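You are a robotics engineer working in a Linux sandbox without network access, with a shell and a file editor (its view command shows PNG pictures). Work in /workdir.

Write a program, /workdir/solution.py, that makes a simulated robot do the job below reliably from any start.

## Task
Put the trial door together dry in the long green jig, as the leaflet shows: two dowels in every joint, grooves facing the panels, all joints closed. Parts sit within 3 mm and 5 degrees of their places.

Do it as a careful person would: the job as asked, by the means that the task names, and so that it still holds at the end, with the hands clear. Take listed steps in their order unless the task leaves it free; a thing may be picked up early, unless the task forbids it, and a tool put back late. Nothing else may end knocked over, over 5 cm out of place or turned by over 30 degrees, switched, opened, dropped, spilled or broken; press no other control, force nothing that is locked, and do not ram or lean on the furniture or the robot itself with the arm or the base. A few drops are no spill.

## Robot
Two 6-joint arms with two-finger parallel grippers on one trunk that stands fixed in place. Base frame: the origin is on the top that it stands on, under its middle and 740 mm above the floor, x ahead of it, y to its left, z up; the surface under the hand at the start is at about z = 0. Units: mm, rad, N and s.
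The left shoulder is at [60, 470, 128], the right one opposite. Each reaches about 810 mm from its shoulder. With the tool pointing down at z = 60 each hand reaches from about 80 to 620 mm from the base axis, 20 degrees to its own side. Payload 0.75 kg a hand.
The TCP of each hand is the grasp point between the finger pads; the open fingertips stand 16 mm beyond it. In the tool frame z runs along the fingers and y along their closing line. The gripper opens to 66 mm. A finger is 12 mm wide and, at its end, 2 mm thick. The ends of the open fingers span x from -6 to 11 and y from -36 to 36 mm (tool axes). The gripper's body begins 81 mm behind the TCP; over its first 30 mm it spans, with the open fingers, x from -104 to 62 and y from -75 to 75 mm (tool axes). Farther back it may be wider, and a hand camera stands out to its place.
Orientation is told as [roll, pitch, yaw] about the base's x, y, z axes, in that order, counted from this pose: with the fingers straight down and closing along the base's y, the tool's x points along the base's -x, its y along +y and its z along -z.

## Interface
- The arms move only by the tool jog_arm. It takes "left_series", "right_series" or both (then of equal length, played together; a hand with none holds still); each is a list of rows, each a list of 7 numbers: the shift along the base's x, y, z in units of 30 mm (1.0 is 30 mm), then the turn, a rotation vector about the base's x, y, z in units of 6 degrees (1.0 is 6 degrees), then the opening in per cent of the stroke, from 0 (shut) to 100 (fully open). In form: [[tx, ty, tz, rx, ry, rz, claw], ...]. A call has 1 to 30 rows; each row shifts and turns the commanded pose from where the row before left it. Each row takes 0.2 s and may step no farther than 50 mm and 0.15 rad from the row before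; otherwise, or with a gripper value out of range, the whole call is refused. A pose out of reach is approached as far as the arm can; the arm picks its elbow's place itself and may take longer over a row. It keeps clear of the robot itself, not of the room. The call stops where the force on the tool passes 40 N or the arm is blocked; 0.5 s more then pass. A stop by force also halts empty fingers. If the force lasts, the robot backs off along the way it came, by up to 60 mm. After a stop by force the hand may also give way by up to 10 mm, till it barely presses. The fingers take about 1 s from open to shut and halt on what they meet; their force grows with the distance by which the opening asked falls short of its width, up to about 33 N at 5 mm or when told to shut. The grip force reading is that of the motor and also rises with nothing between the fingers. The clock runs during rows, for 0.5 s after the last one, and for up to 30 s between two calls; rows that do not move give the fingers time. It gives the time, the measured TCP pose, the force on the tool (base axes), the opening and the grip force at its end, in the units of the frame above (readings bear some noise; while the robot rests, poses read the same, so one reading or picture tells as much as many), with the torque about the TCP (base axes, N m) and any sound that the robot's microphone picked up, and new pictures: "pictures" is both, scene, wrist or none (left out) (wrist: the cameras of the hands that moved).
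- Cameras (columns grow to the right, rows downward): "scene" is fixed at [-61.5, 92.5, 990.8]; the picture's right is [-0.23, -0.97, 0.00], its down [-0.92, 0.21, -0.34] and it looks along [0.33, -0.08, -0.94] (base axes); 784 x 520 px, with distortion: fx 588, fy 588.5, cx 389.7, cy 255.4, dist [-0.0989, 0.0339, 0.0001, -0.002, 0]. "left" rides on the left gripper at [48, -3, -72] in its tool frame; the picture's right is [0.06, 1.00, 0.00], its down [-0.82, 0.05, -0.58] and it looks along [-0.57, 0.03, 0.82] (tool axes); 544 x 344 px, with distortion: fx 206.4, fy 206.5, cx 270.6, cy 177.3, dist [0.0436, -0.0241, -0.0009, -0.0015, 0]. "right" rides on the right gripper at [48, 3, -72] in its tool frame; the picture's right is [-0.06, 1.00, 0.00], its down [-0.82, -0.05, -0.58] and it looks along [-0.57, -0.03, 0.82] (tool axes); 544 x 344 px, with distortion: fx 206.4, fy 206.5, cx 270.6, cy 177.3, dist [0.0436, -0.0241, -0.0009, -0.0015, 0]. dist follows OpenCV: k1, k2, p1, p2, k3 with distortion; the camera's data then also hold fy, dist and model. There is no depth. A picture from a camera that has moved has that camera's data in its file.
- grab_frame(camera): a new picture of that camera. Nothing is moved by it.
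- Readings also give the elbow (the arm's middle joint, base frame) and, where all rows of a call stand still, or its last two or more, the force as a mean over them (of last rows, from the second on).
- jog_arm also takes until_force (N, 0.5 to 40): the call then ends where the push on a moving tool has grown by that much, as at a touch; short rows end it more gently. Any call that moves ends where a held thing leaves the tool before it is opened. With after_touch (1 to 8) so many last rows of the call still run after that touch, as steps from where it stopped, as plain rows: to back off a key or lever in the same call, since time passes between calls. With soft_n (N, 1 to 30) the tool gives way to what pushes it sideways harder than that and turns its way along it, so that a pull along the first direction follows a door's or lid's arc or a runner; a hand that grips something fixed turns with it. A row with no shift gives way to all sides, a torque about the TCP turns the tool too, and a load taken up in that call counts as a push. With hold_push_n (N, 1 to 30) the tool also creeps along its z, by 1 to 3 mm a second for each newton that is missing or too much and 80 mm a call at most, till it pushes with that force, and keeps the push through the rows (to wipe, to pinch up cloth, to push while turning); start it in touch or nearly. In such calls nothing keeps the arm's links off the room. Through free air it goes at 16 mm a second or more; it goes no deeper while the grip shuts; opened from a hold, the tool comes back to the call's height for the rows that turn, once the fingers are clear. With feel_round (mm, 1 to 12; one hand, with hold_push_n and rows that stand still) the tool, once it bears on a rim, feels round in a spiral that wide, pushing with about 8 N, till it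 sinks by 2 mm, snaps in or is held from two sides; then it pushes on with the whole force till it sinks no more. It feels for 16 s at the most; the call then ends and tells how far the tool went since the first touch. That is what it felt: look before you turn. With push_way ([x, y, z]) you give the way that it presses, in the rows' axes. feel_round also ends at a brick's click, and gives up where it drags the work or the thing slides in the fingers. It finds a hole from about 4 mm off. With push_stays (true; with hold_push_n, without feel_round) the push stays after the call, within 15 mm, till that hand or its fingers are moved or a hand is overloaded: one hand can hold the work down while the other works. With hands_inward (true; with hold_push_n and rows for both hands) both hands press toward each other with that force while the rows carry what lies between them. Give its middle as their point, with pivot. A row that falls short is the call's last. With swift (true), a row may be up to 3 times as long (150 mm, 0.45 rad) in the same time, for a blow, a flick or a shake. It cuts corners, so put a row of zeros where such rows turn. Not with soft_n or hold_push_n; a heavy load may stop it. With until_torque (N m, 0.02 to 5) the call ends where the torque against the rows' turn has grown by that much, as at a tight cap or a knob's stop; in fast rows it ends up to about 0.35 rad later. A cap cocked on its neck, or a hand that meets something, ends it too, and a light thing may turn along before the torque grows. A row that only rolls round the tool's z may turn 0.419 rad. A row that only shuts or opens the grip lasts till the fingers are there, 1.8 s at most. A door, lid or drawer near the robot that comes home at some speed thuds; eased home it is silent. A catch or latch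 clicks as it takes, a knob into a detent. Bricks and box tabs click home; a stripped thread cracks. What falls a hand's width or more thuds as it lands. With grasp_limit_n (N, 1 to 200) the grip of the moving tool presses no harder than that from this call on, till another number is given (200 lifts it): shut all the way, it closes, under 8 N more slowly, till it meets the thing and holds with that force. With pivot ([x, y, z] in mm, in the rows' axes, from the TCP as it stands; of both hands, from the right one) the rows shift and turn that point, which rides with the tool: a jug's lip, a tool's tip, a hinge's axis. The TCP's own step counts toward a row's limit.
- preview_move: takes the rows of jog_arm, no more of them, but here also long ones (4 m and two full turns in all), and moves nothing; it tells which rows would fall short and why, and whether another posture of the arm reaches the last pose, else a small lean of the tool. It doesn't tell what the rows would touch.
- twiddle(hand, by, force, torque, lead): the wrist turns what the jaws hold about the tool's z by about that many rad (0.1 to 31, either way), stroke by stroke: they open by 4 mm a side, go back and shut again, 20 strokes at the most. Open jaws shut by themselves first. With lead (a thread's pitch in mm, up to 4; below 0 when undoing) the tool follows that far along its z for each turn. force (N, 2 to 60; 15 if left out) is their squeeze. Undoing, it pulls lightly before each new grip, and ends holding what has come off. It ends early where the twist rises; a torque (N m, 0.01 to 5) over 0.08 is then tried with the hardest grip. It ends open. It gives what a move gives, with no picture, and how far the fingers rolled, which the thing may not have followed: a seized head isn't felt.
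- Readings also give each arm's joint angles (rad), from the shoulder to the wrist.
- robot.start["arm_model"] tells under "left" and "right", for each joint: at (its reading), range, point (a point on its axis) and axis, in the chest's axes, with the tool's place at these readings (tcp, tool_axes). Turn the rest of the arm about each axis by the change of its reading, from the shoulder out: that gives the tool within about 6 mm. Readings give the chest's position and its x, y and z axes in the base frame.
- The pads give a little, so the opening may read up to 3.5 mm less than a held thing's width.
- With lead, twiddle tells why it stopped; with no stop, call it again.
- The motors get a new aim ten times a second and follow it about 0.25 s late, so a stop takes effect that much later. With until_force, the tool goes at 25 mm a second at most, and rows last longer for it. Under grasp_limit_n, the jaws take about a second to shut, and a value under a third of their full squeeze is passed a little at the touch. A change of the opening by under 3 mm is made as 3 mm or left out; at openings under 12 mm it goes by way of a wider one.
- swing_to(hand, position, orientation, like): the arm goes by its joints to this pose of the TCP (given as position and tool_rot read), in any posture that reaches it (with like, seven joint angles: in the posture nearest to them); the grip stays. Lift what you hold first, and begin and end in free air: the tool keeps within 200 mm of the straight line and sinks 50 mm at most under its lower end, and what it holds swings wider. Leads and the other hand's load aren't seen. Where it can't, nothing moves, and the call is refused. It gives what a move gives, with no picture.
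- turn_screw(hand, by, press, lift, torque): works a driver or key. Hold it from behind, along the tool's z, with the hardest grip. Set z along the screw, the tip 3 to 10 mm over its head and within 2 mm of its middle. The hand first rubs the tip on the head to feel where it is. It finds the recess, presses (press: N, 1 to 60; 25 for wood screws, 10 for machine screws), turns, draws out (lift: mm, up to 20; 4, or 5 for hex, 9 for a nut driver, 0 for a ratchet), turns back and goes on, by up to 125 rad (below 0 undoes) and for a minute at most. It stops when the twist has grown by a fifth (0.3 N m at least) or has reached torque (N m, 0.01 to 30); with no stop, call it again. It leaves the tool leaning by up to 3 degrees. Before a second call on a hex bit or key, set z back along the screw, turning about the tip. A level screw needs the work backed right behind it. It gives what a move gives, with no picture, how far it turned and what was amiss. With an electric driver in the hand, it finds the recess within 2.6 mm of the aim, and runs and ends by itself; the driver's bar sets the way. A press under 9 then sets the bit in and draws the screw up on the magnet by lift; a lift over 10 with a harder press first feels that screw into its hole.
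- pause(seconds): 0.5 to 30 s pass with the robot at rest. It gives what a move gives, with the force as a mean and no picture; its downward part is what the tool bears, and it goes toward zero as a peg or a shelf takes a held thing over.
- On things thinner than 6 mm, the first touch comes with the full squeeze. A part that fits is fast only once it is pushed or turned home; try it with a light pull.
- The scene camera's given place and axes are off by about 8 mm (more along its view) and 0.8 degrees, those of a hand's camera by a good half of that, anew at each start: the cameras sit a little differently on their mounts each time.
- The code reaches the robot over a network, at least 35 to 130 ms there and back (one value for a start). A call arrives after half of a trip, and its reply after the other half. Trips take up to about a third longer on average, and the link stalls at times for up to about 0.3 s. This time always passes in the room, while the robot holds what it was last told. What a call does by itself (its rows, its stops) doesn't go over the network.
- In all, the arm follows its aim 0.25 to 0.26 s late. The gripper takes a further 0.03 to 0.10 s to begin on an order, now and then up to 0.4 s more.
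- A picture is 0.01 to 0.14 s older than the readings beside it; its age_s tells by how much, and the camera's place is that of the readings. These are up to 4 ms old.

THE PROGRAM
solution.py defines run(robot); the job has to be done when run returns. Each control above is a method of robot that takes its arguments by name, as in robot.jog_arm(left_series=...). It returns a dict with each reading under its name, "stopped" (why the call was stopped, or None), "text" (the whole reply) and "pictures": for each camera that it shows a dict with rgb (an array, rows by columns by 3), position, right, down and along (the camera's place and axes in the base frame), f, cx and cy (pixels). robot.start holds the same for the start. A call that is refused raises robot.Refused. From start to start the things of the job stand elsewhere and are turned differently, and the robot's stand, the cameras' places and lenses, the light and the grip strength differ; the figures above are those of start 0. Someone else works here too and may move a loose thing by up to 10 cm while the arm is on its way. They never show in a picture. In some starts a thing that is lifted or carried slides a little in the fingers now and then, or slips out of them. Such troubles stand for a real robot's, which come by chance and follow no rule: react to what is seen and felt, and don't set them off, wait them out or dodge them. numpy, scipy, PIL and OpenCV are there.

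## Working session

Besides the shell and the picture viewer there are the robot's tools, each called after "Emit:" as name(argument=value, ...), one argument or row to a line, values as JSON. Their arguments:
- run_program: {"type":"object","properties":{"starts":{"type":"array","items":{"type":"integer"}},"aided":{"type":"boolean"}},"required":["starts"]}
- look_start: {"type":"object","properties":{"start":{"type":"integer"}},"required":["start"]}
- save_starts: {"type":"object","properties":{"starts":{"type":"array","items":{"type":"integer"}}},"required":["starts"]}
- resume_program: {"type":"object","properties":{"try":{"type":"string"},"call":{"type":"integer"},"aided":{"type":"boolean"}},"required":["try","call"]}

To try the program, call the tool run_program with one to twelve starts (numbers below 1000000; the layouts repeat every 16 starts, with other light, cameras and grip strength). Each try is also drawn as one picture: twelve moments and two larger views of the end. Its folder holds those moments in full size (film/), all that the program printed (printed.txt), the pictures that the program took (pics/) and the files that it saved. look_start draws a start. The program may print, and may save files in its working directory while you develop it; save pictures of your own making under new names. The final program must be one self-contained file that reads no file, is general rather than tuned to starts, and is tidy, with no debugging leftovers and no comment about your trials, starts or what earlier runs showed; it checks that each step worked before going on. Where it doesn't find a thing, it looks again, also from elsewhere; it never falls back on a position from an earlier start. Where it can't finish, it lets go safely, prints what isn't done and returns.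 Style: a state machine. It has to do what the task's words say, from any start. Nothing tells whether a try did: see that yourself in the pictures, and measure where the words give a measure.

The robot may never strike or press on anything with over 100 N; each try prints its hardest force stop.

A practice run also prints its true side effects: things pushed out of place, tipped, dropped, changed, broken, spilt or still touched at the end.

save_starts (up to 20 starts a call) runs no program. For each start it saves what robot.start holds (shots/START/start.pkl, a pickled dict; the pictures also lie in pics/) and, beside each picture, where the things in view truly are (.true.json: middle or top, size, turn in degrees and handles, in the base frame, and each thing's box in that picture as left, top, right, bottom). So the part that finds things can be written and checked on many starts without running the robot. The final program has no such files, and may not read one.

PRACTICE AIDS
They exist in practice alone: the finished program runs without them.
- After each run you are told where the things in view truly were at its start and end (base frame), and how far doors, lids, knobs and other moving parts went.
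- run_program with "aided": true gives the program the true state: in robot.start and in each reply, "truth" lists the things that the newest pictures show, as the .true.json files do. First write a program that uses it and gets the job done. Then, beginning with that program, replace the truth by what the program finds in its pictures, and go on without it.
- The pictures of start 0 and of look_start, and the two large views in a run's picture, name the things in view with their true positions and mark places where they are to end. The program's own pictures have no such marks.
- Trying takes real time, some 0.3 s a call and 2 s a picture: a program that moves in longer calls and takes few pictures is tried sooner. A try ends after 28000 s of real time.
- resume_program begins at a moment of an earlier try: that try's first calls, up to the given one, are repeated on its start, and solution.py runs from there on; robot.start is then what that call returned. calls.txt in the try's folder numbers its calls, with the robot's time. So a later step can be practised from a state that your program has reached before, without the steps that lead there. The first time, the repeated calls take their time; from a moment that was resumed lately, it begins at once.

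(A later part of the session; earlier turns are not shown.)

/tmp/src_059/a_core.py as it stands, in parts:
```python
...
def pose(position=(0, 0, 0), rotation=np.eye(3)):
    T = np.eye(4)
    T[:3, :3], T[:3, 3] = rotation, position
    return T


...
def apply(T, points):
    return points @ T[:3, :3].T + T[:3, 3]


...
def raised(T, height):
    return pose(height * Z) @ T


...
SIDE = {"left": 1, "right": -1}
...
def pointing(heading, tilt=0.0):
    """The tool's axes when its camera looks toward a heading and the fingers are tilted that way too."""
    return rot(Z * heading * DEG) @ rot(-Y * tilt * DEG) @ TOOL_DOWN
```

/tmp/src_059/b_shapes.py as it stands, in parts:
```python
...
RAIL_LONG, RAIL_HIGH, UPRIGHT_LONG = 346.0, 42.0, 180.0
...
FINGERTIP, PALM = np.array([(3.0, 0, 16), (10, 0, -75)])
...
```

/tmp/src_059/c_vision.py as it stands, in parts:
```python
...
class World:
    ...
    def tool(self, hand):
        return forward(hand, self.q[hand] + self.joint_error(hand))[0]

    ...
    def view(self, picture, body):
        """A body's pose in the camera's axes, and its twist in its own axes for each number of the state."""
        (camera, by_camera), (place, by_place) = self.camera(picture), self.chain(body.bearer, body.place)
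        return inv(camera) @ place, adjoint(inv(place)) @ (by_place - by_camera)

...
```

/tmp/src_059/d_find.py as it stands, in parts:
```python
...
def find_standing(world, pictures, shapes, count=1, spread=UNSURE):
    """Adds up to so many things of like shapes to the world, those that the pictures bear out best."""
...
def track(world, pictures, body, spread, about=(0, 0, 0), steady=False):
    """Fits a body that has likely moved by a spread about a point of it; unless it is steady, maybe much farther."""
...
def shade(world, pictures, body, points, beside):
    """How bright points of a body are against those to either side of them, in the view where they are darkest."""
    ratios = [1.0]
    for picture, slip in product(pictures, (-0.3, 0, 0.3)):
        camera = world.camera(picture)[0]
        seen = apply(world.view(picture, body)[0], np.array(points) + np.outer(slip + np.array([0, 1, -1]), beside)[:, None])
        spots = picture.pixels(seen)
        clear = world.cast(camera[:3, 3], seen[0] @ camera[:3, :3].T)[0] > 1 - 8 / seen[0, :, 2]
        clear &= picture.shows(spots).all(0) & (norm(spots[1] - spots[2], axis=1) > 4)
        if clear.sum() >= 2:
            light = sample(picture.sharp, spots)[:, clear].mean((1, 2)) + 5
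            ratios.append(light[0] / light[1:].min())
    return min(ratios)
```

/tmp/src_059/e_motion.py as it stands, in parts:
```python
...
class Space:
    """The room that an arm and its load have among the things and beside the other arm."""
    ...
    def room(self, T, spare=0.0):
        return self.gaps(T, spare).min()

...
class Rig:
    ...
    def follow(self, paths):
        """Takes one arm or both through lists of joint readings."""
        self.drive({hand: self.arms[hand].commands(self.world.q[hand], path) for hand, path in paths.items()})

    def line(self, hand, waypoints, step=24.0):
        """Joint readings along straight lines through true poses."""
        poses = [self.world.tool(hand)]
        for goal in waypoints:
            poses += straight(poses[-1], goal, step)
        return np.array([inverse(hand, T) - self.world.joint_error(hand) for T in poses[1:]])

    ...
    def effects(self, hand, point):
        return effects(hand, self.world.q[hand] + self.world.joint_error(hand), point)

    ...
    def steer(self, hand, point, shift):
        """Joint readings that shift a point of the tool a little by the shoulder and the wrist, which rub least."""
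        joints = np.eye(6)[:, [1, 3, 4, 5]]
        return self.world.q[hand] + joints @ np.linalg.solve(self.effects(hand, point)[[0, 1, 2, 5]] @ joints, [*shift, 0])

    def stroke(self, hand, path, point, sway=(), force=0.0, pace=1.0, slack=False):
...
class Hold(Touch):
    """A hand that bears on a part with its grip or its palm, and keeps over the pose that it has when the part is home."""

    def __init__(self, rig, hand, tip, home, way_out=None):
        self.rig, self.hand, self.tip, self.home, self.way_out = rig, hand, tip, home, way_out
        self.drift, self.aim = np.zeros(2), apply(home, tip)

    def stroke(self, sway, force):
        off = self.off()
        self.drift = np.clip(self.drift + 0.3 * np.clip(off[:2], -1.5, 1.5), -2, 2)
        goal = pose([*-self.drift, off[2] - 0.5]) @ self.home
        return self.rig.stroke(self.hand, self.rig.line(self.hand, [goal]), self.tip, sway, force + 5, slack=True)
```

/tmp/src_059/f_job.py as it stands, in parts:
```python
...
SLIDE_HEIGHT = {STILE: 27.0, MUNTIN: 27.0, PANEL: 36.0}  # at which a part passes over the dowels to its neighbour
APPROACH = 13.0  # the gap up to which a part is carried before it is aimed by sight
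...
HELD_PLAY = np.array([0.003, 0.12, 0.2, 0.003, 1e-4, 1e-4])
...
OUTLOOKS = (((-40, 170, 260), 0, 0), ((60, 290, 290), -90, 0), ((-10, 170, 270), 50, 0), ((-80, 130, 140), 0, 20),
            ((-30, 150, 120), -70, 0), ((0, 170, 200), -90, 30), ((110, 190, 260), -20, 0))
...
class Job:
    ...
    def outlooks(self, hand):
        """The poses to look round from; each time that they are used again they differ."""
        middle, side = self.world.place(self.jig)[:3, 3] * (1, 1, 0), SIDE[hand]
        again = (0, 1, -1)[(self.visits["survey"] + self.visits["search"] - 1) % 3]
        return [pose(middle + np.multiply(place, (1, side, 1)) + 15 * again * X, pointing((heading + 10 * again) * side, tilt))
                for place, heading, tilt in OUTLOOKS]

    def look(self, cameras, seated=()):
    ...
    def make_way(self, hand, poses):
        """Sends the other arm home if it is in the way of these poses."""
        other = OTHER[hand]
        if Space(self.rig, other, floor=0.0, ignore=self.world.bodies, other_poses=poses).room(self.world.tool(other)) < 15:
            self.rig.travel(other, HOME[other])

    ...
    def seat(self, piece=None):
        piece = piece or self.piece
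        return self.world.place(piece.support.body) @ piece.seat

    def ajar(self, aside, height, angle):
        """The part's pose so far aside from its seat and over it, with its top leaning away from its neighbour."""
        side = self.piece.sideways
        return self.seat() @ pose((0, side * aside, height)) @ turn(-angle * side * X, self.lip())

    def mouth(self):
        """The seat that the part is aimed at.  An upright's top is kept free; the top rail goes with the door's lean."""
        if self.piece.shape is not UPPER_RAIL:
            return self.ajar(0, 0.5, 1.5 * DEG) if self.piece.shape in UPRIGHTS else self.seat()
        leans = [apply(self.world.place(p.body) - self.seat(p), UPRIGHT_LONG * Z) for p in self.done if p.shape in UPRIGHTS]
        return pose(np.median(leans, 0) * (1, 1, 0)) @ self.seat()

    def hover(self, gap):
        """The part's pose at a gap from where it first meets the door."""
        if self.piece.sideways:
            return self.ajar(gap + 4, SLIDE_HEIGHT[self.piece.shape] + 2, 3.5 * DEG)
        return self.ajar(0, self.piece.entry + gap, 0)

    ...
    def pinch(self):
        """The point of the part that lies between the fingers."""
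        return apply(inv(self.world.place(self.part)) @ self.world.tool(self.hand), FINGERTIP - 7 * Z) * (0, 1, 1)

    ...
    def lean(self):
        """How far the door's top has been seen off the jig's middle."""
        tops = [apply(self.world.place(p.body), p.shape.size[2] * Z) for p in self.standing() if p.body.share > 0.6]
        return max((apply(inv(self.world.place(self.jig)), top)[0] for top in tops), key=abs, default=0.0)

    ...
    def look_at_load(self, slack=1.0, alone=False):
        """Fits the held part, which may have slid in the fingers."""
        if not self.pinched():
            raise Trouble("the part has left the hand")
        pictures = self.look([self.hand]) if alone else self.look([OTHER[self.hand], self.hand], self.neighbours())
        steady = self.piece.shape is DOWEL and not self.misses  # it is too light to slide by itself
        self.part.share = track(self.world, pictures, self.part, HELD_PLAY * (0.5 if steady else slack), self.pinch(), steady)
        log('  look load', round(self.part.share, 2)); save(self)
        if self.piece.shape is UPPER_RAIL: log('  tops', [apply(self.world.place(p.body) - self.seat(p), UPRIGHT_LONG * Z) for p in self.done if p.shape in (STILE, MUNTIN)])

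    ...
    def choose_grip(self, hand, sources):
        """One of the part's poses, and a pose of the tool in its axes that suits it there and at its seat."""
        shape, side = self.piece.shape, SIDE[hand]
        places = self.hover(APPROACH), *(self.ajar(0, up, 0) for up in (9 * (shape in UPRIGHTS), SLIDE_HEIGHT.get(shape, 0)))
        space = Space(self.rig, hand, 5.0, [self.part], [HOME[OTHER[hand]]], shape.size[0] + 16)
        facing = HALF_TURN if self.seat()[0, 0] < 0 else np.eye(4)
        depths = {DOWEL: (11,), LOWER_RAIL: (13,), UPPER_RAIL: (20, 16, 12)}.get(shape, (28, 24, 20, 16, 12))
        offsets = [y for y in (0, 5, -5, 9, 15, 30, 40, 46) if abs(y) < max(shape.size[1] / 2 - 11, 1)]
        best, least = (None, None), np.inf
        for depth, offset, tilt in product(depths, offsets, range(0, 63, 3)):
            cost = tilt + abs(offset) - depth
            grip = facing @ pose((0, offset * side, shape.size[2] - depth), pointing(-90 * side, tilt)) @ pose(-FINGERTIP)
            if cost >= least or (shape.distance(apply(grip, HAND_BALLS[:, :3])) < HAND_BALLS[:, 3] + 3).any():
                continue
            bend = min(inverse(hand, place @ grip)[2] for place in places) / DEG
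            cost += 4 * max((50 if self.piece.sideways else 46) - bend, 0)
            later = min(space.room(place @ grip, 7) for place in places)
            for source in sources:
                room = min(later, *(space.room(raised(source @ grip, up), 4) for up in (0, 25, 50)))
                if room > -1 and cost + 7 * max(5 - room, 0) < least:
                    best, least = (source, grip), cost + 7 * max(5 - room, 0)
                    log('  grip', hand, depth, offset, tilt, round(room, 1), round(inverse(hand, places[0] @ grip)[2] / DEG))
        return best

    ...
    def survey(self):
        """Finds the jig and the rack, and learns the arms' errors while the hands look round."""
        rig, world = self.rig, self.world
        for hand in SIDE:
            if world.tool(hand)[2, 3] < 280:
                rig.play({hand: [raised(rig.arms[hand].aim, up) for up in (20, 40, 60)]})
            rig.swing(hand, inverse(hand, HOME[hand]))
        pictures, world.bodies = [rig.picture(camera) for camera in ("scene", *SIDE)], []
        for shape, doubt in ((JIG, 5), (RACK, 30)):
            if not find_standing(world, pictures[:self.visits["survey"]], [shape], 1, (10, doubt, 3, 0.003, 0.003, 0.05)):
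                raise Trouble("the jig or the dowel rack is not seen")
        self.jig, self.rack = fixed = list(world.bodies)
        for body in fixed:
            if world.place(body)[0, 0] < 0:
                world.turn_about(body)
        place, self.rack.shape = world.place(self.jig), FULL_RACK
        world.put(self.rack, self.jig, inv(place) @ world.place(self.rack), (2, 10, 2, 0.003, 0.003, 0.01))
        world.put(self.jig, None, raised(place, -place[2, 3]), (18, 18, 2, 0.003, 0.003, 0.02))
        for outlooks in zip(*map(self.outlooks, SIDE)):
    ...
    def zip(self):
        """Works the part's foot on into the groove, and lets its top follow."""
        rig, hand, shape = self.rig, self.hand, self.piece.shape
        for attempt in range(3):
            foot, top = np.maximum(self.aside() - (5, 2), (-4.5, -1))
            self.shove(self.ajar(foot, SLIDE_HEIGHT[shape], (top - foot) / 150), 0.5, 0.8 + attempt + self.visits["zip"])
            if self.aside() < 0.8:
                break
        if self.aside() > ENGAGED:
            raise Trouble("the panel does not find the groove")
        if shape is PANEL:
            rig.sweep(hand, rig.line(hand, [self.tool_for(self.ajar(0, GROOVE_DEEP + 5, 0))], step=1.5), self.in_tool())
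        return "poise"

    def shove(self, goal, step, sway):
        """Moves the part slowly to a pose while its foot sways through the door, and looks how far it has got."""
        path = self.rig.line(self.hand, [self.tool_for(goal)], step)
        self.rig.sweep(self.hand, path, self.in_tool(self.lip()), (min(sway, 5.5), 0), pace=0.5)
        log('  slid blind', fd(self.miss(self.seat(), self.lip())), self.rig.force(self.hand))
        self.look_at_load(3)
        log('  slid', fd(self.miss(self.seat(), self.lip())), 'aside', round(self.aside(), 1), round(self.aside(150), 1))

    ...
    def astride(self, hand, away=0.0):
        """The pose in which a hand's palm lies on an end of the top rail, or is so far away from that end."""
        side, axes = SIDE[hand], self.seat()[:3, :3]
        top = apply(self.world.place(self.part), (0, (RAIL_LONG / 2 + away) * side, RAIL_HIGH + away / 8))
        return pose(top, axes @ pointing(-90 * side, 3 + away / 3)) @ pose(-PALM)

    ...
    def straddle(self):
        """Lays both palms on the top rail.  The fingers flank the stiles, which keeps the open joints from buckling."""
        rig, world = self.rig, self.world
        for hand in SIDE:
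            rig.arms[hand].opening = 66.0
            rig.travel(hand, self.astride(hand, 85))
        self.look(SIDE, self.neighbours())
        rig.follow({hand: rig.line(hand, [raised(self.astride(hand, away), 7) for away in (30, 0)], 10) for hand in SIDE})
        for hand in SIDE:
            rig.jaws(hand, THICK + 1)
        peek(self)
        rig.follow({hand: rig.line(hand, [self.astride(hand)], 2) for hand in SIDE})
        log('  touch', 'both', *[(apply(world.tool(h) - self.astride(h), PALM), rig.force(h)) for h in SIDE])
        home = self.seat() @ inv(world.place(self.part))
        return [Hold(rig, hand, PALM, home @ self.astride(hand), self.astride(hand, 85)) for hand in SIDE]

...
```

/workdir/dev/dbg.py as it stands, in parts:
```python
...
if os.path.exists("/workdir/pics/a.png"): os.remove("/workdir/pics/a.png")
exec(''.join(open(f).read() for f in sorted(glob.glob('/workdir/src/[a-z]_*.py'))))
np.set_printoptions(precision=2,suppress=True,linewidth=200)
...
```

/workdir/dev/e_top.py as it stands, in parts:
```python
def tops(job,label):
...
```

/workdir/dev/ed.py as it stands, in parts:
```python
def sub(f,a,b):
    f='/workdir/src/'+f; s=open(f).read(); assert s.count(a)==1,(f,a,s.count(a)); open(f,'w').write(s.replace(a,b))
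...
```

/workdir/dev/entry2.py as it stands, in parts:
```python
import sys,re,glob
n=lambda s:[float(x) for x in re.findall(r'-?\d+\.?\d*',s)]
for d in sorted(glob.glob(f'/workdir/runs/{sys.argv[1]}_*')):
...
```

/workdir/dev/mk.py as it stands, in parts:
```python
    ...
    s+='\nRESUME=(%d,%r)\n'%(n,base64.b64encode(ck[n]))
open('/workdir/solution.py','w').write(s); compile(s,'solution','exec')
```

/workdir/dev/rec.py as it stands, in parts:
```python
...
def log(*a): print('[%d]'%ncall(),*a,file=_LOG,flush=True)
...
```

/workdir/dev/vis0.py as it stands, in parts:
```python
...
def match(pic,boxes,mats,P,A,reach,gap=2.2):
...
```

```bash
cd /workdir && cat src/a_core.py; sed -n 1,95p src/b_shapes.py; cat src/*.py | awk 'length>120' | grep -v 'log(\|save(' | wc -l;  cat src/*.py | awk 'length>110' | grep -v 'log(\|save(' | wc -l
```

```text
"""Dry assembly of the trial door: two rails, three uprights, two panels and twelve dowels.

The shapes of the parts are known; their places are found in pictures.  One Kalman filter holds
the poses of all things together with the errors of the arms' joints and of the cameras' mounts,
and every picture refines it by the edges that it shows.  A state machine works down the leaflet.
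Units are mm and rad.  Poses are 4 x 4 matrices in the base frame.
"""
from collections import Counter
from itertools import product, takewhile

import cv2
import numpy as np
from numpy.linalg import inv, norm
from scipy.spatial.distance import cdist
from scipy.spatial.transform import Rotation

# ---------------------------------------------------------------------------------- geometry

X, Y, Z = np.eye(3)
DEG = np.pi / 180


def rot(vector):
    return cv2.Rodrigues(np.asarray(vector, float))[0]


def rotvec(matrix):
    return Rotation.from_matrix(matrix[:3, :3]).as_rotvec()


def pose(position=(0, 0, 0), rotation=np.eye(3)):
    T = np.eye(4)
    T[:3, :3], T[:3, 3] = rotation, position
    return T


def turn(vector, about=(0, 0, 0)):
    return pose(about - rot(vector) @ about, rot(vector))


def apply(T, points):
    return points @ T[:3, :3].T + T[:3, 3]


def adjoint(T):
    """Takes a small shift and turn from T's own axes into those that T is given in."""
    A = np.kron(np.eye(2), T[:3, :3])
    A[:3, 3:] = np.cross(T[:3, 3], T[:3, :3].T).T
    return A


def difference(goal, now):
    """The shift and the turn, in base axes, that lead from one pose to another."""
    return np.r_[goal[:3, 3] - now[:3, 3], rotvec(goal[:3, :3] @ now[:3, :3].T)]


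def span(a, b):
    """How far apart two poses are, a turn being counted by the way that the wrist goes."""
    cosine = ((a[:3, :3] * b[:3, :3]).sum() - 1) / 2
    return max(norm(a[:3, 3] - b[:3, 3]), 220 * np.arccos(np.clip(cosine, -1, 1)))


def shifted(T, d):
    """The pose that has this difference from another."""
    return pose(T[:3, 3] + d[:3], rot(d[3:]) @ T[:3, :3])


def straight(start, goal, step):
    """Poses along the straight way to a goal, at most a step apart."""
    count = int(span(goal, start) / step) + 1
    return [shifted(start, difference(goal, start) * (k + 1) / count) for k in range(count)]


def unit(v):
    return v / (norm(v, axis=-1, keepdims=True) + 1e-12)


def box_distance(points, half):
    """How far points lie outside a box round the origin; below zero inside it."""
    outside = np.abs(points) - half
    return norm(np.maximum(outside, 0), axis=-1) + np.minimum(outside.max(-1), 0)


def raised(T, height):
    return pose(height * Z) @ T


HALF_TURN = turn(Z * np.pi)

# -------------------------------------------------------------------------------- kinematics

SIDE = {"left": 1, "right": -1}
OTHER = {"left": "right", "right": "left"}
TOOL_DOWN = np.diag([-1.0, 1.0, -1.0])
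UPPER_ARM, FOREARM, HAND = np.array([60.0, 0, 300]), 300.0, 199.7


def shoulder(hand):
    return np.array([60.0, 470 * SIDE[hand], 128])


def forward(hand, q):
    """The tool's pose, and for each of the six joints the twist of its axis (as columns)."""
    roll = -SIDE[hand] * Z
    links = (0 * Z, UPPER_ARM, FOREARM * Z, 0 * Z, 0 * Z, HAND * Z)
    point, R, points, axes = shoulder(hand), np.eye(3), [], []
    for axis, angle, link in zip((roll, Y, Y, roll, Y, roll), q, links):
        points.append(point)
        axes.append(R @ axis)
        R = R @ rot(axis * angle)
        point = point + R @ link
    return pose(point, R), np.c_[np.cross(points, axes), axes].T


def effects(hand, q, point):
    """The shift of a point that rides with the tool, and the turn, that each joint gives (as columns)."""
    tool, axes = forward(hand, q)
    return adjoint(pose(-apply(tool, point))) @ axes


def inverse(hand, T):
    """Joint angles for a tool pose, elbow up; the arm is stretched toward what it cannot reach."""
    sign, upper = -SIDE[hand], norm(UPPER_ARM)
    wrist = T[:3, 3] - HAND * T[:3, 2] - shoulder(hand)
    bend = np.arccos(np.clip((wrist @ wrist - upper**2 - FOREARM**2) / (2 * upper * FOREARM), -1, 1))
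    waist = np.arctan2(wrist[1], wrist[0])
    lean = np.arctan2(norm(wrist[:2]), wrist[2])
    lean -= np.arctan2(FOREARM * np.sin(bend), upper + FOREARM * np.cos(bend))
    crank = np.arctan2(UPPER_ARM[0], UPPER_ARM[2])
    R = (rot(Z * waist) @ rot(Y * (lean + bend))).T @ T[:3, :3]
    return np.array([sign * waist, lean - crank, bend + crank, sign * np.arctan2(R[1, 2], R[0, 2]),
                     np.arccos(np.clip(R[2, 2], -1, 1)), sign * np.arctan2(R[2, 1], -R[2, 0])])


def elbow(hand, q):
    return shoulder(hand) + rot(-SIDE[hand] * Z * q[0]) @ rot(Y * q[1]) @ UPPER_ARM


def comfortable(hand, q, spare=0.0):
    """Whether a posture has so many degrees of travel to spare, and its elbow keeps off the wall on the left."""
    low, high = np.array([(26, -120, 15, -165), (150, 120, 121, 165)])
    within = (q[2:] / DEG > low + spare) & (q[2:] / DEG < high - spare)
    return within.all() and elbow(hand, q)[1] < 502


def read_pose(reply, hand):
    tilt = Rotation.from_euler("xyz", reply[hand + "_tool_rot"]).as_matrix()
    return pose(reply[hand + "_position"], tilt @ TOOL_DOWN)


def read_posture(reply, hand):
    """The joint readings, refined by the finer reading of the tool's pose."""
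    q = np.delete(reply[hand + "_joint angles"], 2)
    weight = np.repeat([1 / 150, 2.0], 3)
    J, off = effects(hand, q, 0 * Z) * weight[:, None], difference(read_pose(reply, hand), forward(hand, q)[0])
    return q + np.linalg.solve(J.T @ J + np.eye(6), J.T @ (weight * off))


def pointing(heading, tilt=0.0):
    """The tool's axes when its camera looks toward a heading and the fingers are tilted that way too."""
    return rot(Z * heading * DEG) @ rot(-Y * tilt * DEG) @ TOOL_DOWN


# ------------------------------------------------------------------------------------ shapes
# A shape's origin is the middle of its underside: x is through the door, y along it and z up.

THICK, WIDE, GROOVE_DEEP = 12.0, 42.0, 5.0
RAIL_LONG, RAIL_HIGH, UPRIGHT_LONG = 346.0, 42.0, 180.0
PANEL_THICK, PANEL_WIDE, PANEL_HIGH = 5.0, 118.0, 189.0
DOWEL_THICK, DOWEL_LONG = 6.0, 35.0
JOINTS, HOLES = (152.0, 0.0, -152.0), (10.0, -10.0)
RAIL_BORE, UPRIGHT_BORE = 15.0, 21.0
JIG_PLATE, JIG_FLOOR, JIG_TOP = 9.0, 12.0, 36.0
HOLDER_FLOOR, HOLDER_TOP = 5.0, 36.0
RACK_TOP, RACK_FLOOR, RACK_PITCH = 20.0, 8.0, 28.0

BENCH, WOOD, GREEN, WHITE, GREY, SAGE, HOLE, BEECH, VAGUE, BACKDROP = range(10)
COLOURS = np.array([(165, 125, 95), (195, 142, 80), (110, 150, 115), (240, 232, 222), (160, 152, 145),
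                    (145, 170, 130), (40, 30, 20), (230, 190, 140), (0, 0, 0), (165, 125, 95)], float)


def box(paint, x, y, z):
    """Each extent is a pair of limits, or one number for a half width about zero."""
    return np.array([np.sort(e) if np.ndim(e) else (-e, e) for e in (x, y, z)], float).T, paint


def hole(y, z):
    return y, z - 0.05, z + 0.05, DOWEL_THICK / 2, HOLE


class Shape:
    """Boxes and upright cylinders (y, bottom, top, radius, paint), with points along their edges."""

    def __init__(self, paint, boxes=(), pegs=()):
        self.paint, self.boxes, self.pegs = paint, list(boxes), list(pegs)
        limits = [b for b, _ in boxes] + [box(0, r, (y - r, y + r), (a, b))[0] for y, a, b, r, _ in pegs]
        self.limits = np.array([np.min(limits, (0, 1)), np.max(limits, (0, 1))])
        self.size = self.limits[1] - self.limits[0]
        self.footprint = np.ptp([b for b, p in boxes if p == paint] or limits, (0, 1))[:2]
        self.corners = np.stack(np.meshgrid(*self.limits.T), -1).reshape(-1, 3)
        points, ways = [], []
        for (low, high), _ in boxes:
            for axis in range(3):
                count = int((high - low)[axis] / 1.5)
                for u, v in ((0, 0), (0, 1), (1, 0), (1, 1)):
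                    share = np.c_[(np.arange(count) + 0.5) / max(count, 1), np.full((count, 2), (u, v))]
                    points.append(low + np.roll(share, axis, 1) * (high - low))
                    ways.append(np.tile(np.eye(3)[axis], (count, 1)))
        ring = np.array([rot(Z * a) @ X for a in np.arange(24) * 15 * DEG])
        for y, _, top, radius, colour in pegs:
            if colour == HOLE:
                points.append(ring * radius + (0, y, top))
                ways.append(np.cross(Z, ring))
        self.points = np.vstack(points + [np.zeros((0, 3))])
        self.ways = np.vstack(ways + [np.zeros((0, 3))])

    def distance(self, points):
        return box_distance(points - self.limits.mean(0), self.size / 2)

    def edges(self, eye):
        """Points on the edges and their directions; a dowel's outline depends on the eye's place."""
        points, ways = [self.points], [self.ways]
        for y, bottom, top, radius, colour in self.pegs:
            if colour == HOLE:
                continue
            toward = (eye - y * Y) * (1, 1, 0)
            half = np.arccos(min(radius / norm(toward), 1))
            heights = np.arange(bottom + 1, top - 0.5, 0.7)[:, None]
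            for angle in (half, -half):
                points.append(y * Y + rot(Z * angle) @ unit(toward) * radius * 1.001 + heights * Z)
                ways.append(np.tile(Z, (len(heights), 1)))
            ring = np.array([rot(Z * a) @ unit(toward) for a in np.linspace(-1.2, 1.2, 9)])
            for level, sign in ((top, -1), (top, 1), (bottom, 1)):
                points.append(sign * ring * radius + (0, y, level))
                ways.append(np.cross(Z, ring))
        return np.vstack(points), np.vstack(ways)

    def cast(self, eye, rays):
        """For each ray: how far along it the shape is hit, the paint there and the face's axis."""
        slope = 1 / np.where(np.abs(rays) < 1e-9, 1e-9, rays)
        depth, paint, face = np.full(len(rays), np.inf), np.zeros(len(rays), int), np.zeros(len(rays), int)

        def slabs(limits, rows):
            a, b = (limits[0] - eye) * slope[rows], (limits[1] - eye) * slope[rows]
            return np.minimum(a, b), np.maximum(a, b)

        def enter(near, far, colour):
            first = near.max(1)
            hit = (first < far.min(1)) & (first > 0) & (first < depth[rows])
            depth[rows[hit]], paint[rows[hit]], face[rows[hit]] = first[hit], colour, near.argmax(1)[hit]

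        near, far = slabs(self.limits, slice(None))
        rows = np.flatnonzero(np.maximum(near.max(1), 0) < far.min(1))
        if len(rows):
            for limits, colour in self.boxes:
                enter(*slabs(limits, rows), colour)
            for y, bottom, top, radius, colour in self.pegs:
                near, far = slabs(np.array([bottom * Z, top * Z]), rows)
14
90
```

```bash
cd /workdir && for f in runs/*/log.txt; do n=$(grep -c 'held thing left' $f); if [ $n -gt 0 ]; then echo "== $f $(grep -h '^state' $(dirname $f)/printed.txt)"; grep -B3 'held thing left' $f | grep 'CHECKPOINT [a-z]\|held thing' | cut -c1-90; fi; done; ls runs | sed 's/_.*//' | uniq -c | tail -32 | tr '\n' ' '
```

```text
== runs/016_start0/log.txt state grasp bottom rail done 0
[35] STOP stopped in row 2 (left hand): the held thing left the tool; the commanded pose i
== runs/018_start7/log.txt state align right panel done 8
[430] CHECKPOINT align right panel t=614
[434] STOP stopped in row 21 (right hand): the held thing left the tool; the commanded pos
== runs/019_start7/log.txt state carry bottom rail done 0
[44] CHECKPOINT carry bottom rail t=82
[45] STOP stopped in row 9 (left hand): the held thing left the tool; the commanded pose i
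== runs/029_start15/log.txt state None right panel done 8
[406] STOP stopped in row 8 (right hand): the held thing left the tool; the commanded pose
== runs/033_start19/log.txt state None left panel done 10
[464] CHECKPOINT hoist muntin t=1093
[465] STOP stopped in row 8 (left hand): the held thing left the tool; the commanded pose 
== runs/041_start37/log.txt state None dowel in the muntin done 15
[407] CHECKPOINT grasp muntin t=986
[411] CHECKPOINT hoist muntin t=993
[412] STOP stopped in row 7 (left hand): the held thing left the tool; the commanded pose 
[793] STOP stopped in row 27 (left hand): the held thing left the tool; the commanded pose
== runs/041_start38/log.txt state None bottom rail done 0
[34] CHECKPOINT grasp bottom rail t=103
[37] CHECKPOINT hoist bottom rail t=109
[38] STOP stopped in row 10 (left hand): the held thing left the tool; the commanded pose 
== runs/053_start61/log.txt state None top rail done 19
[33] CHECKPOINT grasp bottom rail t=100
[40] CHECKPOINT hoist bottom rail t=114
[41] STOP stopped in row 5 (left hand): the held thing left the tool; the commanded pose i
== runs/054_start62/log.txt 
[42] STOP stopped in row 3 (left hand): the held thing left the tool; the commanded pose i
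== runs/059_start72/log.txt state None top rail done 19
[365] CHECKPOINT grasp left panel t=903
[368] CHECKPOINT hoist left panel t=908
[370] STOP stopped in row 4 (right hand): the held thing left the tool; the commanded pose
     12 028      12 029       2 030       6 031       6 032      12 033       1 034       1 035       1 036       1 037       1 038       1 039       1 040      12 041       2 042       2 043       1 044      12 045       1 046       1 047      12 048       1 049       1 050       1 051       1 052      12 053       5 054       8 055       1 056       1 057       1 058      12 059 
```

```bash
cd /workdir && ls runs/059_start72 | head -20; ls runs/059_start72/pics | wc -l; ls runs/059_start72/pics | tail -4; head -c 600 runs/059_start72/calls.txt; du -sh runs; df -h /workdir | tail -1; grep -n 'log(\|save(\|peek(\|note(\|wider(' src/*.py | grep -v '^[^ ]* *\(log\|save\|peek\)(' | cut -c1-200
```

```text
calls.txt
ck.00
film
film.png
log.txt
pics
printed.txt
rec.00
rec.01
rec.02
solution.py
524
994_right.json
994_right.png
999_left.json
999_left.png
1 1.8 s swing_to
2 2.6 s jog_arm
3 5.1 s swing_to
4 5.2 s grab_frame
5 5.2 s grab_frame
6 5.3 s grab_frame
7 18.6 s jog_arm
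8 18.6 s grab_frame
9 18.7 s grab_frame
10 22.9 s jog_arm
11 22.9 s grab_frame
12 23.0 s grab_frame
13 28.8 s jog_arm
14 28.8 s grab_frame
15 28.9 s grab_frame
16 32.1 s jog_arm
17 32.1 s grab_frame
18 32.2 s grab_frame
19 35.8 s jog_arm
20 35.9 s grab_frame
21 35.9 s grab_frame
22 38.3 s jog_arm
23 38.4 s grab_frame
24 38.4 s grab_frame
25 42.2 s jog_arm
26 42.3 s grab_frame
27 42.3 s grab_frame
28 77.3 s jog_arm
29 77.3 s grab_frame
30 83.8 s jog_arm
31 83.8 s grab_fram14G	runs
/dev/vda        252G   16G   66G  20% /
src/c_vision.py:9:    return np.log(np.asarray(rgb, np.float32) + 12) @ mix
src/d_find.py:31:            total += shown * np.log(0.1 + sample(painted, spots))
src/d_find.py:33:    filled = np.exp((total + 0.3 * np.log(0.3)) / (views + 0.3))
src/d_find.py:74:        if vacant and score > 0.45: log('   fit', shape.size, fmt(place), int(score * 100))
src/d_find.py:101:        return share - caution * np.log(abs(scale)), share
src/d_find.py:104:    return wider(body, caution, world.best_of(fit, (1,) if steady else (1, 5, -5, 25, -25)))[1]
src/f_job.py:107:            if self.state != 'take_stock': save(self, '%s %s t=%.0f' % (self.state, self.piece and self.piece.name, self.rig.reply['time_s']))
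src/f_job.py:278:        if self.piece.shape is UPPER_RAIL: log('  tops', [apply(self.world.place(p.body) - self.seat(p), UPRIGHT_LONG * Z) for p in self.done if p.shape in (STILE, MUNTIN)])
src/f_job.py:394:        note('rack', world.best_of(shift_rack, range(-2, 3)))
src/f_job.py:395:        note('scene', calibrate(world, pictures[:1], fixed))
```

```bash
cd /workdir && cat > dev/fin.py <<'EOF'
"""fin.py [out]: builds the final solution from src, without the development statements."""
import sys,glob,re,ast,builtins
s=''.join(open(f).read() for f in sorted(glob.glob('/workdir/src/[a-z]_*.py')))
out=[]
for l in s.split('\n'):
    if re.match(r'\s*(if .*: )?(log|save|peek)\(',l): continue
    l=re.sub(r"note\('\w+', (.*)\)$",r'\1',l)
    l=re.sub(r"wider\(body, caution, (.*)\)\[1\]$",r'\1[1]',l)
    out.append(l)
s=re.sub(r'\n{4,}','\n\n\n','\n'.join(out)).rstrip()+'\n'
tree=ast.parse(s)
loads={n.id for n in ast.walk(tree) if isinstance(n,ast.Name) and isinstance(n.ctx,ast.Load)}
attrs={n.attr for n in ast.walk(tree) if isinstance(n,ast.Attribute) and isinstance(n.ctx,ast.Load)}
strings={n.value for n in ast.walk(tree) if isinstance(n,ast.Constant) and isinstance(n.value,str)}
bound={n.id for n in ast.walk(tree) if isinstance(n,ast.Name) and isinstance(n.ctx,ast.Store)}|{n.name for n in ast.walk(tree) if isinstance(n,(ast.FunctionDef,ast.ClassDef))}|{n.arg for n in ast.walk(tree) if isinstance(n,ast.arg)}|{(n.asname or n.name) for n in ast.walk(tree) if isinstance(n,ast.alias)}|{n.name for n in ast.walk(tree) if isinstance(n,ast.ExceptHandler)}
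print('undefined:',loads-bound-set(dir(builtins)))
print('unused:',{b for b in bound-loads-attrs-strings if b and b not in('_','__init__')})
print('attributes never read:',{n.attr for n in ast.walk(tree) if isinstance(n,ast.Attribute) and isinstance(n.ctx,ast.Store)}-attrs)
for f in ast.walk(tree):
    if isinstance(f,ast.FunctionDef):
        st={n.id for n in ast.walk(f) if isinstance(n,ast.Name) and isinstance(n.ctx,ast.Store)}|{a.arg for a in f.args.args}
        ld={n.id for n in ast.walk(f) if isinstance(n,ast.Name) and isinstance(n.ctx,ast.Load)}
        if st-ld-{'_','self'}: print('unused in',f.name,st-ld-{'_','self'})
for i,l in enumerate(s.split('\n'),1):
    if len(l)>120: print('long',i,len(l),l.strip()[:70])
print(len(s.split('\n')),'lines',len(s),'bytes')
open(sys.argv[1] if len(sys.argv)>1 else '/workdir/solution.py','w').write(s)
EOF
python3 dev/fin.py /tmp/final.py
```

```text
undefined: set()
unused: set()
attributes never read: set()
long 818 125 seen = apply(world.view(picture, body)[0], np.array(points) + np.outer
long 1065 123 return self.world.q[hand] + joints @ np.linalg.solve(self.effects(hand
long 1109 123 """A hand that bears on a part with its grip or its palm, and keeps ov
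long 1243 127 return [pose(middle + np.multiply(place, (1, side, 1)) + 15 * again * 
long 1283 124 if Space(self.rig, other, floor=0.0, ignore=self.world.bodies, other_p
long 1298 121 """The seat that the part is aimed at.  An upright's top is kept free;
long 1301 124 leans = [apply(self.world.place(p.body) - self.seat(p), UPRIGHT_LONG *
long 1391 126 self.part.share = track(self.world, pictures, self.part, HELD_PLAY * (
long 1444 125 places = self.hover(APPROACH), *(self.ajar(0, up, 0) for up in (9 * (s
long 1452 122 grip = facing @ pose((0, offset * side, shape.size[2] - depth), pointi
long 1475 122 if not find_standing(world, pictures[:self.visits["survey"]], [shape],
long 1624 121 self.shove(self.ajar(foot, SLIDE_HEIGHT[shape], (top - foot) / 150), 0
long 1720 123 """For a dowel in an upright: a rib of the palm, and the hand's pose w
long 1776 122 rig.follow({hand: rig.line(hand, [raised(self.astride(hand, away), 7) 
1982 lines 102787 bytes
```

```bash
cd /workdir && cat > /tmp/e1.py <<'EOF'
exec(open('/workdir/dev/ed.py').read())
F='f_job.py'
sub('d_find.py','''        seen = apply(world.view(picture, body)[0], np.array(points) + np.outer(slip + np.array([0, 1, -1]), beside)[:, None])
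''','''        shifts = np.outer(slip + np.array([0, 1, -1]), beside)
        seen = apply(world.view(picture, body)[0], np.array(points) + shifts[:, None])
''')
sub('e_motion.py','''        return self.world.q[hand] + joints @ np.linalg.solve(self.effects(hand, point)[[0, 1, 2, 5]] @ joints, [*shift, 0])
''','''        gains = self.effects(hand, point)[[0, 1, 2, 5]] @ joints
        return self.world.q[hand] + joints @ np.linalg.solve(gains, [*shift, 0])
''')
sub('e_motion.py','''A hand that bears on a part with its grip or its palm, and keeps over the pose that it has when the part is home.''','''A hand that bears on a part with its grip or its palm, and keeps over its pose when the part is home.''')
sub(F,'''        return [pose(middle + np.multiply(place, (1, side, 1)) + 15 * again * X, pointing((heading + 10 * again) * side, tilt))
                for place, heading, tilt in OUTLOOKS]
''','''        return [pose(middle + (x + 15 * again, y * side, z), pointing((heading + 10 * again) * side, tilt))
                for (x, y, z), heading, tilt in OUTLOOKS]
''')
sub(F,'''        if Space(self.rig, other, floor=0.0, ignore=self.world.bodies, other_poses=poses).room(self.world.tool(other)) < 15:
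''','''        space = Space(self.rig, other, floor=0.0, ignore=self.world.bodies, other_poses=poses)
        if space.room(self.world.tool(other)) < 15:
''')
sub(F,'''The seat that the part is aimed at.  An upright's top is kept free; the top rail goes with the door's lean.''','''The seat that the part is aimed at.  An upright's top is kept free; the top rail follows the uprights.''')
sub(F,'''        leans = [apply(self.world.place(p.body) - self.seat(p), UPRIGHT_LONG * Z) for p in self.done if p.shape in UPRIGHTS]
''','''        leans = [apply(self.world.place(p.body) - self.seat(p), UPRIGHT_LONG * Z)
                 for p in self.done if p.shape in UPRIGHTS]
''')
sub(F,'''        self.part.share = track(self.world, pictures, self.part, HELD_PLAY * (0.5 if steady else slack), self.pinch(), steady)
''','''        play = HELD_PLAY * (0.5 if steady else slack)
        self.part.share = track(self.world, pictures, self.part, play, self.pinch(), steady)
''')
sub(F,'''        places = self.hover(APPROACH), *(self.ajar(0, up, 0) for up in (9 * (shape in UPRIGHTS), SLIDE_HEIGHT.get(shape, 0)))
''','''        heights = 9 * (shape in UPRIGHTS), SLIDE_HEIGHT.get(shape, 0)
        places = self.hover(APPROACH), *(self.ajar(0, height, 0) for height in heights)
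''')
sub(F,'''            grip = facing @ pose((0, offset * side, shape.size[2] - depth), pointing(-90 * side, tilt)) @ pose(-FINGERTIP)
''','''            spot = (0, offset * side, shape.size[2] - depth)
            grip = facing @ pose(spot, pointing(-90 * side, tilt)) @ pose(-FINGERTIP)
''')
sub(F,'''            if not find_standing(world, pictures[:self.visits["survey"]], [shape], 1, (10, doubt, 3, 0.003, 0.003, 0.05)):
''','''            spread = (10, doubt, 3, 0.003, 0.003, 0.05)
            if not find_standing(world, pictures[:self.visits["survey"]], [shape], 1, spread):
''')
sub(F,'''            self.shove(self.ajar(foot, SLIDE_HEIGHT[shape], (top - foot) / 150), 0.5, 0.8 + attempt + self.visits["zip"])
''','''            goal = self.ajar(foot, SLIDE_HEIGHT[shape], (top - foot) / 150)
            self.shove(goal, 0.5, 0.8 + attempt + self.visits["zip"])
''')
sub(F,'''        rig.follow({hand: rig.line(hand, [raised(self.astride(hand, away), 7) for away in (30, 0)], 10) for hand in SIDE})
''','''        rig.follow({hand: rig.line(hand, [raised(self.astride(hand, away), 7) for away in (30, 0)], 10)
                    for hand in SIDE})
''')
EOF
python3 /tmp/e1.py; python3 dev/fin.py /tmp/final.py; grep 'CHECKPOINT [a-z]\|TROUBLE' runs/053_start67/log.txt | awk -F'[][]' '$2>440 && $2<520' | cut -c1-100
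```

```text
undefined: set()
unused: set()
attributes never read: set()
long 1729 123 """For a dowel in an upright: a rib of the palm, and the hand's pose w
1992 lines 102987 bytes
[446] CHECKPOINT zip right panel t=1069
[450] CHECKPOINT poise right panel t=1083
[453] CHECKPOINT lower right panel t=1084
[456] CHECKPOINT push right panel t=1096
[461] CHECKPOINT release right panel t=1110
[463] CHECKPOINT check right panel t=1114
[465] CHECKPOINT choose right panel t=1114
[465] CHECKPOINT reach muntin t=1114
[469] CHECKPOINT grasp muntin t=1131
[471] CHECKPOINT hoist muntin t=1136
[474] CHECKPOINT carry muntin t=1140
[481] CHECKPOINT slide muntin t=1166
[490] CHECKPOINT zip muntin t=1187
[493] CHECKPOINT poise muntin t=1194
```

```bash
cd /workdir && cat > dev/top.py <<'EOF'
"""top.py RUN...: the top rail's pressing in short"""
import sys,re,glob
for r in sys.argv[1:]:
  for d in sorted(glob.glob(f'/workdir/runs/{r}*')):
    L=open(d+'/log.txt').read().split('\n'); i=next((k for k,l in enumerate(L) if 'reach top rail' in l),None)
    if i is None: continue
    print('==',d.split('/')[-1]); out=[]; tops=None
    for l in L[i:]:
        n=[float(x) for x in re.findall(r'-?\d+\.?\d*',l.replace('float64',''))][1:]
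        if '  tops' in l: tops=n
        if 'CHECKPOINT lower' in l: out.append('tops x %s y %s'%(tops[0::3],tops[1::3]))
        if '  lower [' in l: out.append('low(%.1f %.1f yaw %.2f)'%(n[0],n[1],n[5]))
        if '  seen' in l: out.append('seen(%.1f %.1f %.1f)'%tuple(n[:3]))
        if '  press ' in l: out.append('%.0f/%.0f'%(n[5],n[11]))
        if 'RESULT' in l: out.append('R(%.1f %.1f %.1f)'%tuple(n[:3]))
        if 'TROUBLE' in l: out.append('TROUBLE')
    print(' '.join(out))
EOF
python3 dev/top.py 059
```

```text
== 059_start72
tops x [0.91, 0.64, -0.34] y [0.1, 0.07, -0.0] low(0.8 0.2 yaw 0.25) seen(-1.0 -0.2 9.3) R(1.8 -0.9 8.4) 8/8 5/5 2/2 2/2 1/2 2/2 R(1.2 -0.2 0.5)
== 059_start73
tops x [0.42, 0.1, 0.53] y [0.01, 0.14, -0.67] low(-0.4 0.2 yaw 0.22) seen(-0.3 0.9 9.6) R(1.0 0.3 7.8) 10/9 9/8 9/7 5/3 3/2 2/0 2/0 R(0.5 -0.0 0.1)
== 059_start75
tops x [1.45, 0.44, 1.08] y [0.03, -0.08, 0.04] low(2.5 0.7 yaw -0.13) seen(-0.8 0.2 11.1) R(1.2 -0.4 10.2) 12/10 11/9 9/4 9/3 8/2 8/2 8/2 6/1 3/2 1/1 1/1 R(0.7 0.3 0.7)
== 059_start76
tops x [-0.06, 0.8, 3.05] y [-0.8, 0.01, -0.01] low(1.6 1.0 yaw -0.27) seen(-0.5 0.1 0.2) R(0.3 -0.5 -0.5)
== 059_start77
tops x [-1.12, 0.34, 0.55] y [-0.13, -0.24, -0.49] low(0.8 -0.3 yaw -0.11) seen(-1.4 0.1 11.0) R(0.3 -0.1 10.2) 11/10 10/8 8/7 6/4 2/2 2/2 R(-0.1 0.2 -0.0)
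== 059_start78
tops x [0.55, 1.62, -1.59] y [-0.51, 0.23, -0.15] low(0.5 0.4 yaw 0.05) seen(-0.1 0.8 9.9) R(0.5 -0.5 9.4) 10/7 9/6 6/2 3/1 1/1 1/1 1/1 R(0.3 0.1 0.1)
== 059_start79
tops x [-0.97, 1.17, 1.25] y [-0.09, 0.06, -0.2] low(1.5 -0.0 yaw 0.03) seen(-0.5 0.3 9.8) R(0.9 -0.5 9.3) 12/8 9/7 6/5 2/1 2/1 2/1 R(1.1 0.3 -0.1)
== 059_start80
tops x [1.79, 0.43, 0.81] y [-0.02, 0.36, 0.91] low(0.6 1.1 yaw 0.01) seen(-0.9 1.1 10.4) R(-2.1 0.3 9.2) 11/10 10/10 8/10 6/10 5/10 4/10 3/9 3/1 1/1 1/1 1/1 R(-2.3 0.6 0.0) 1/1 1/1 1/1 0/1 1/1 0/1 R(1.1 0.4 0.5)
== 059_start81
tops x [1.46, 1.39, 3.11] y [0.32, 0.05, -0.0] low(1.7 0.3 yaw -0.18) seen(-1.5 0.0 9.0) R(3.1 -0.9 7.3) 7/5 6/2 5/2 4/2 2/1 2/1 2/1 R(2.9 0.0 1.0) 2/2 2/2 2/2 2/2 2/1 2/1 R(2.9 0.1 0.7) 2/2 2/2 2/2 2/1 2/2 2/1 R(2.9 0.1 1.2) 2/2 2/2 2/2 2/2 2/2 2/1 2/1 2/1 R(2.6 0.3 1.1)
== 059_start82
tops x [3.21, 1.17, 0.7] y [-0.03, 0.06, -0.76] low(2.1 -0.1 yaw -0.23) TROUBLE tops x [3.23, 1.45, 0.23] y [-0.04, 0.09, -0.98] low(1.9 0.5 yaw 0.06) seen(-0.7 0.1 8.6) R(0.3 0.3 9.1) 8/10 6/10 4/4 4/2 3/1 2/1 2/1 2/1 R(0.4 -0.2 0.5)
== 059_start83
tops x [-0.54, 1.01, 1.43] y [0.23, -0.21, -0.64] low(1.1 -0.2 yaw -0.03) seen(0.0 0.7 8.1) R(1.1 -0.7 7.9) 8/7 6/6 2/1 1/1 1/1 1/1 R(0.7 -0.1 0.2)
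== 059_start87
tops x [0.2, -0.06, -0.78] y [-1.14, -0.01, 0.07] low(0.6 0.6 yaw -0.05) seen(-0.7 0.9 10.5) R(-0.8 -0.4 9.8) 13/8 12/8 12/8 11/7 10/7 10/7 9/6 10/6 10/5 9/4 9/1 10/1 10/1 10/1 9/1 9/1 9/1 9/1 9/1 9/1 9/1 9/1 9/1 9/1 9/1 9/1 8/1 9/1 9/1 9/1 TROUBLE R(-1.6 -1.6 4.4) 11/2 10/2 10/2 10/2 10/2 9/1 9/2 9/2 9/1 8/1 8/1 8/2 8/1 8/1 8/2 8/1 8/1 8/1 8/1 8/1 8/1 8/1 8/1 8/2 7/2 7/2 6/1 6/1 6/1 5/1 TROUBLE R(-1.8 -2.1 4.1) 10/2 9/2 8/2 7/1 5/2 5/1 2/1 2/2 1/1 1/1 R(-1.2 -0.8 -0.8)
```

```bash
cd /workdir && for r in runs/059_*; do echo "$r: $(grep -h 'RESULT \(left stile\|right stile\|muntin\)' $r/log.txt | sed 's/.*RESULT //; s/\[ */[/; s/  */ /g' | awk -F'[][]' '{split($2,a," "); printf "%s(%s %s %s) ", $1,a[1],a[2],a[3]}')"; done; n=$(grep 'CHECKPOINT push left stile' runs/059_start87/log.txt | head -1 | sed 's/^\[\([0-9]*\)\].*/\1/'); dev/lr 059_start87 $n $((n+30)) | grep -v 'look'
```

```text
runs/059_start72: left stile (0. -0. 9.63) left stile (0.25 0.2 0.69) muntin (-1.05 -0.55 14.73) muntin (-0.24 0.18 0.45) right stile (-0.63 0.14 14.67) right stile (-0.19 0.23 0.86) 
runs/059_start73: right stile (0.3 0.56 10.62) right stile (0.35 3.24 0.53) right stile (-0.41 3.45 0.41) right stile (-0.58 2.1 0.02) muntin (-0.62 0.75 17.31) muntin (-0.39 -0.1 0.32) left stile (-0.13 1.01 14.29) left stile (0.06 -0.56 0.62) 
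runs/059_start75: left stile (0.76 0.72 11.86) left stile (-0.39 -0.15 -0.1) muntin (-0.39 0.55 14.85) muntin (0.14 0.26 0.45) right stile (1.94 1.26 1.16) right stile (-0.14 1.18 0.12) 
runs/059_start76: left stile (-0.02 -0.59 12.46) left stile (-0.29 -0.1 -0.03) muntin (-0.74 0.22 14.03) muntin (-0.01 -3.83 0.92) muntin (0.34 -0.39 0.79) right stile (0.37 -0.02 12.23) right stile (-0.71 3.16 2.22) right stile (0.85 3.38 1.78) right stile (0.6 3.05 1.58) right stile (-0.02 2.6 1.34) 
runs/059_start77: right stile (0.3 0.84 12.52) right stile (-0.44 -0.63 -0.04) muntin (-0.52 1.23 14.58) muntin (-0.04 0.96 0.42) left stile (0.21 1.28 16.64) left stile (-0.02 -0.16 0.21) 
runs/059_start78: left stile (-0.15 0.02 13.85) left stile (-0.56 -0.12 0.16) muntin (-0.63 0.47 12.6) muntin (0.03 -0.15 0.88) right stile (0.57 0.51 0.69) 
runs/059_start79: right stile (1.47 1.79 12.28) right stile (0.29 -0.28 0.12) muntin (-0.06 0.31 11.89) muntin (0.56 0.08 0.41) left stile (0.41 1.07 16.12) left stile (0.26 -0.2 0.69) 
runs/059_start80: right stile (-0.28 0.77 13.82) right stile (-0.21 5.82 2.73) right stile (-0.48 0.48 0.39) muntin (-0.57 0.48 17.17) muntin (-1.16 0.38 1.21) left stile (0.06 0.2 13.88) left stile (0.2 -0.39 0.35) 
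runs/059_start81: left stile (0.33 -0.95 14.02) left stile (-0.1 -0.03 0.39) muntin (-0.47 1.18 12.99) muntin (0.48 -0.25 0.23) right stile (1.39 1. 12.78) right stile (0.25 0.21 -0.24) 
runs/059_start82: right stile (0.63 0.45 1.85) right stile (-0.14 -0.07 0.7) muntin (-0.57 1.12 11.88) muntin (-0.25 -0.8 0.17) left stile (-0.56 1.59 16.4) left stile (-0.48 -0.6 0.45) 
runs/059_start83: right stile (0.17 -0.57 12.92) right stile (-0.13 -0.11 -0.1) muntin (-0.33 -0.11 15.23) muntin (0.36 -0.54 0.41) left stile (-0.88 0.81 9.54) left stile (0.4 0.39 -0.24) 
runs/059_start87: left stile (-0.18 1.12 11.71) left stile (-0.57 -0.44 0.18) muntin (-0.35 -0.88 13.1) muntin (0.47 0.37 1.04) right stile (0.05 0.92 13.75) right stile (-0.06 0.47 1.3) 
[334] lower () [-0.53 0.89 16.72 0.5 0.58 0.02] [-2.12 2.17 3.76]
[334] ## push left stile t=818
[335] pushed [-0.54 1.35 13.5 0.48 0.37 0.13] [ 0.36 0.14 13.49] [ 1.35 -1.28 9.34]
[336] pushed [ 0.82 -0.28 11.73 0.13 0.07 0.2 ] [ 0.92 -0.58 11.74] [ 1.18 -1.04 9.63]
[337] pushed [ 0.32 1.22 10.88 0.23 -0.02 0.2 ] [ 0.2 0.65 10.88] [ 3.11 -2.22 11.96]
[340] seen [ 0.27 0.15 11.71 -0.19 -0.04 0.18]
[340] ## release left stile t=838
[342] ## check left stile t=843
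[344] RESULT left stile [-0.18 1.12 11.71 -0.35 -0.07 0.03] 0.96 -0.0
[344] ## press left stile t=843
[348] touch left 3.0 6.3 [-0.38 -0.64 0.18]
[349] press 10 [0. 1.6] l [-0.48 0.87 10.17] [-3. 2. 8.]
[350] press 14 [0. 1.6] l [0.27 0.61 7.76] [-1. 2. 11.]
[351] press 18 [0. 1.6] l [ 0.91 -0.63 2.68] [ 2. -2. 15.]
[352] press 18 [0. 1.6] l [-0.35 0.25 0.46] [-2. 2. 13.]
[353] press 18 [0. 1.6] l [-0.36 -0.14 0.25] [ 1. -1. 23.]
[355] left at [-0.53 0.11 0.6 ] 6.1
[357] ## check left stile t=888
[359] RESULT left stile [-0.57 -0.44 0.18 0.15 -0.17 0.22] 0.96 -0.4
[359] ## choose left stile t=888
[359] grip right 28 0 54 27.7 56
[359] grip right 28 0 57 27.6 60
[359] grip right 28 0 60 27.4 64
[359] grip right 28 5 60 27.8 66
[359] ## reach left panel t=888
[361] wider 118.0 5 0.89
[361] ## grasp left panel t=899
[363] width 4.4 22.1
[363] ## hoist left panel t=903
```

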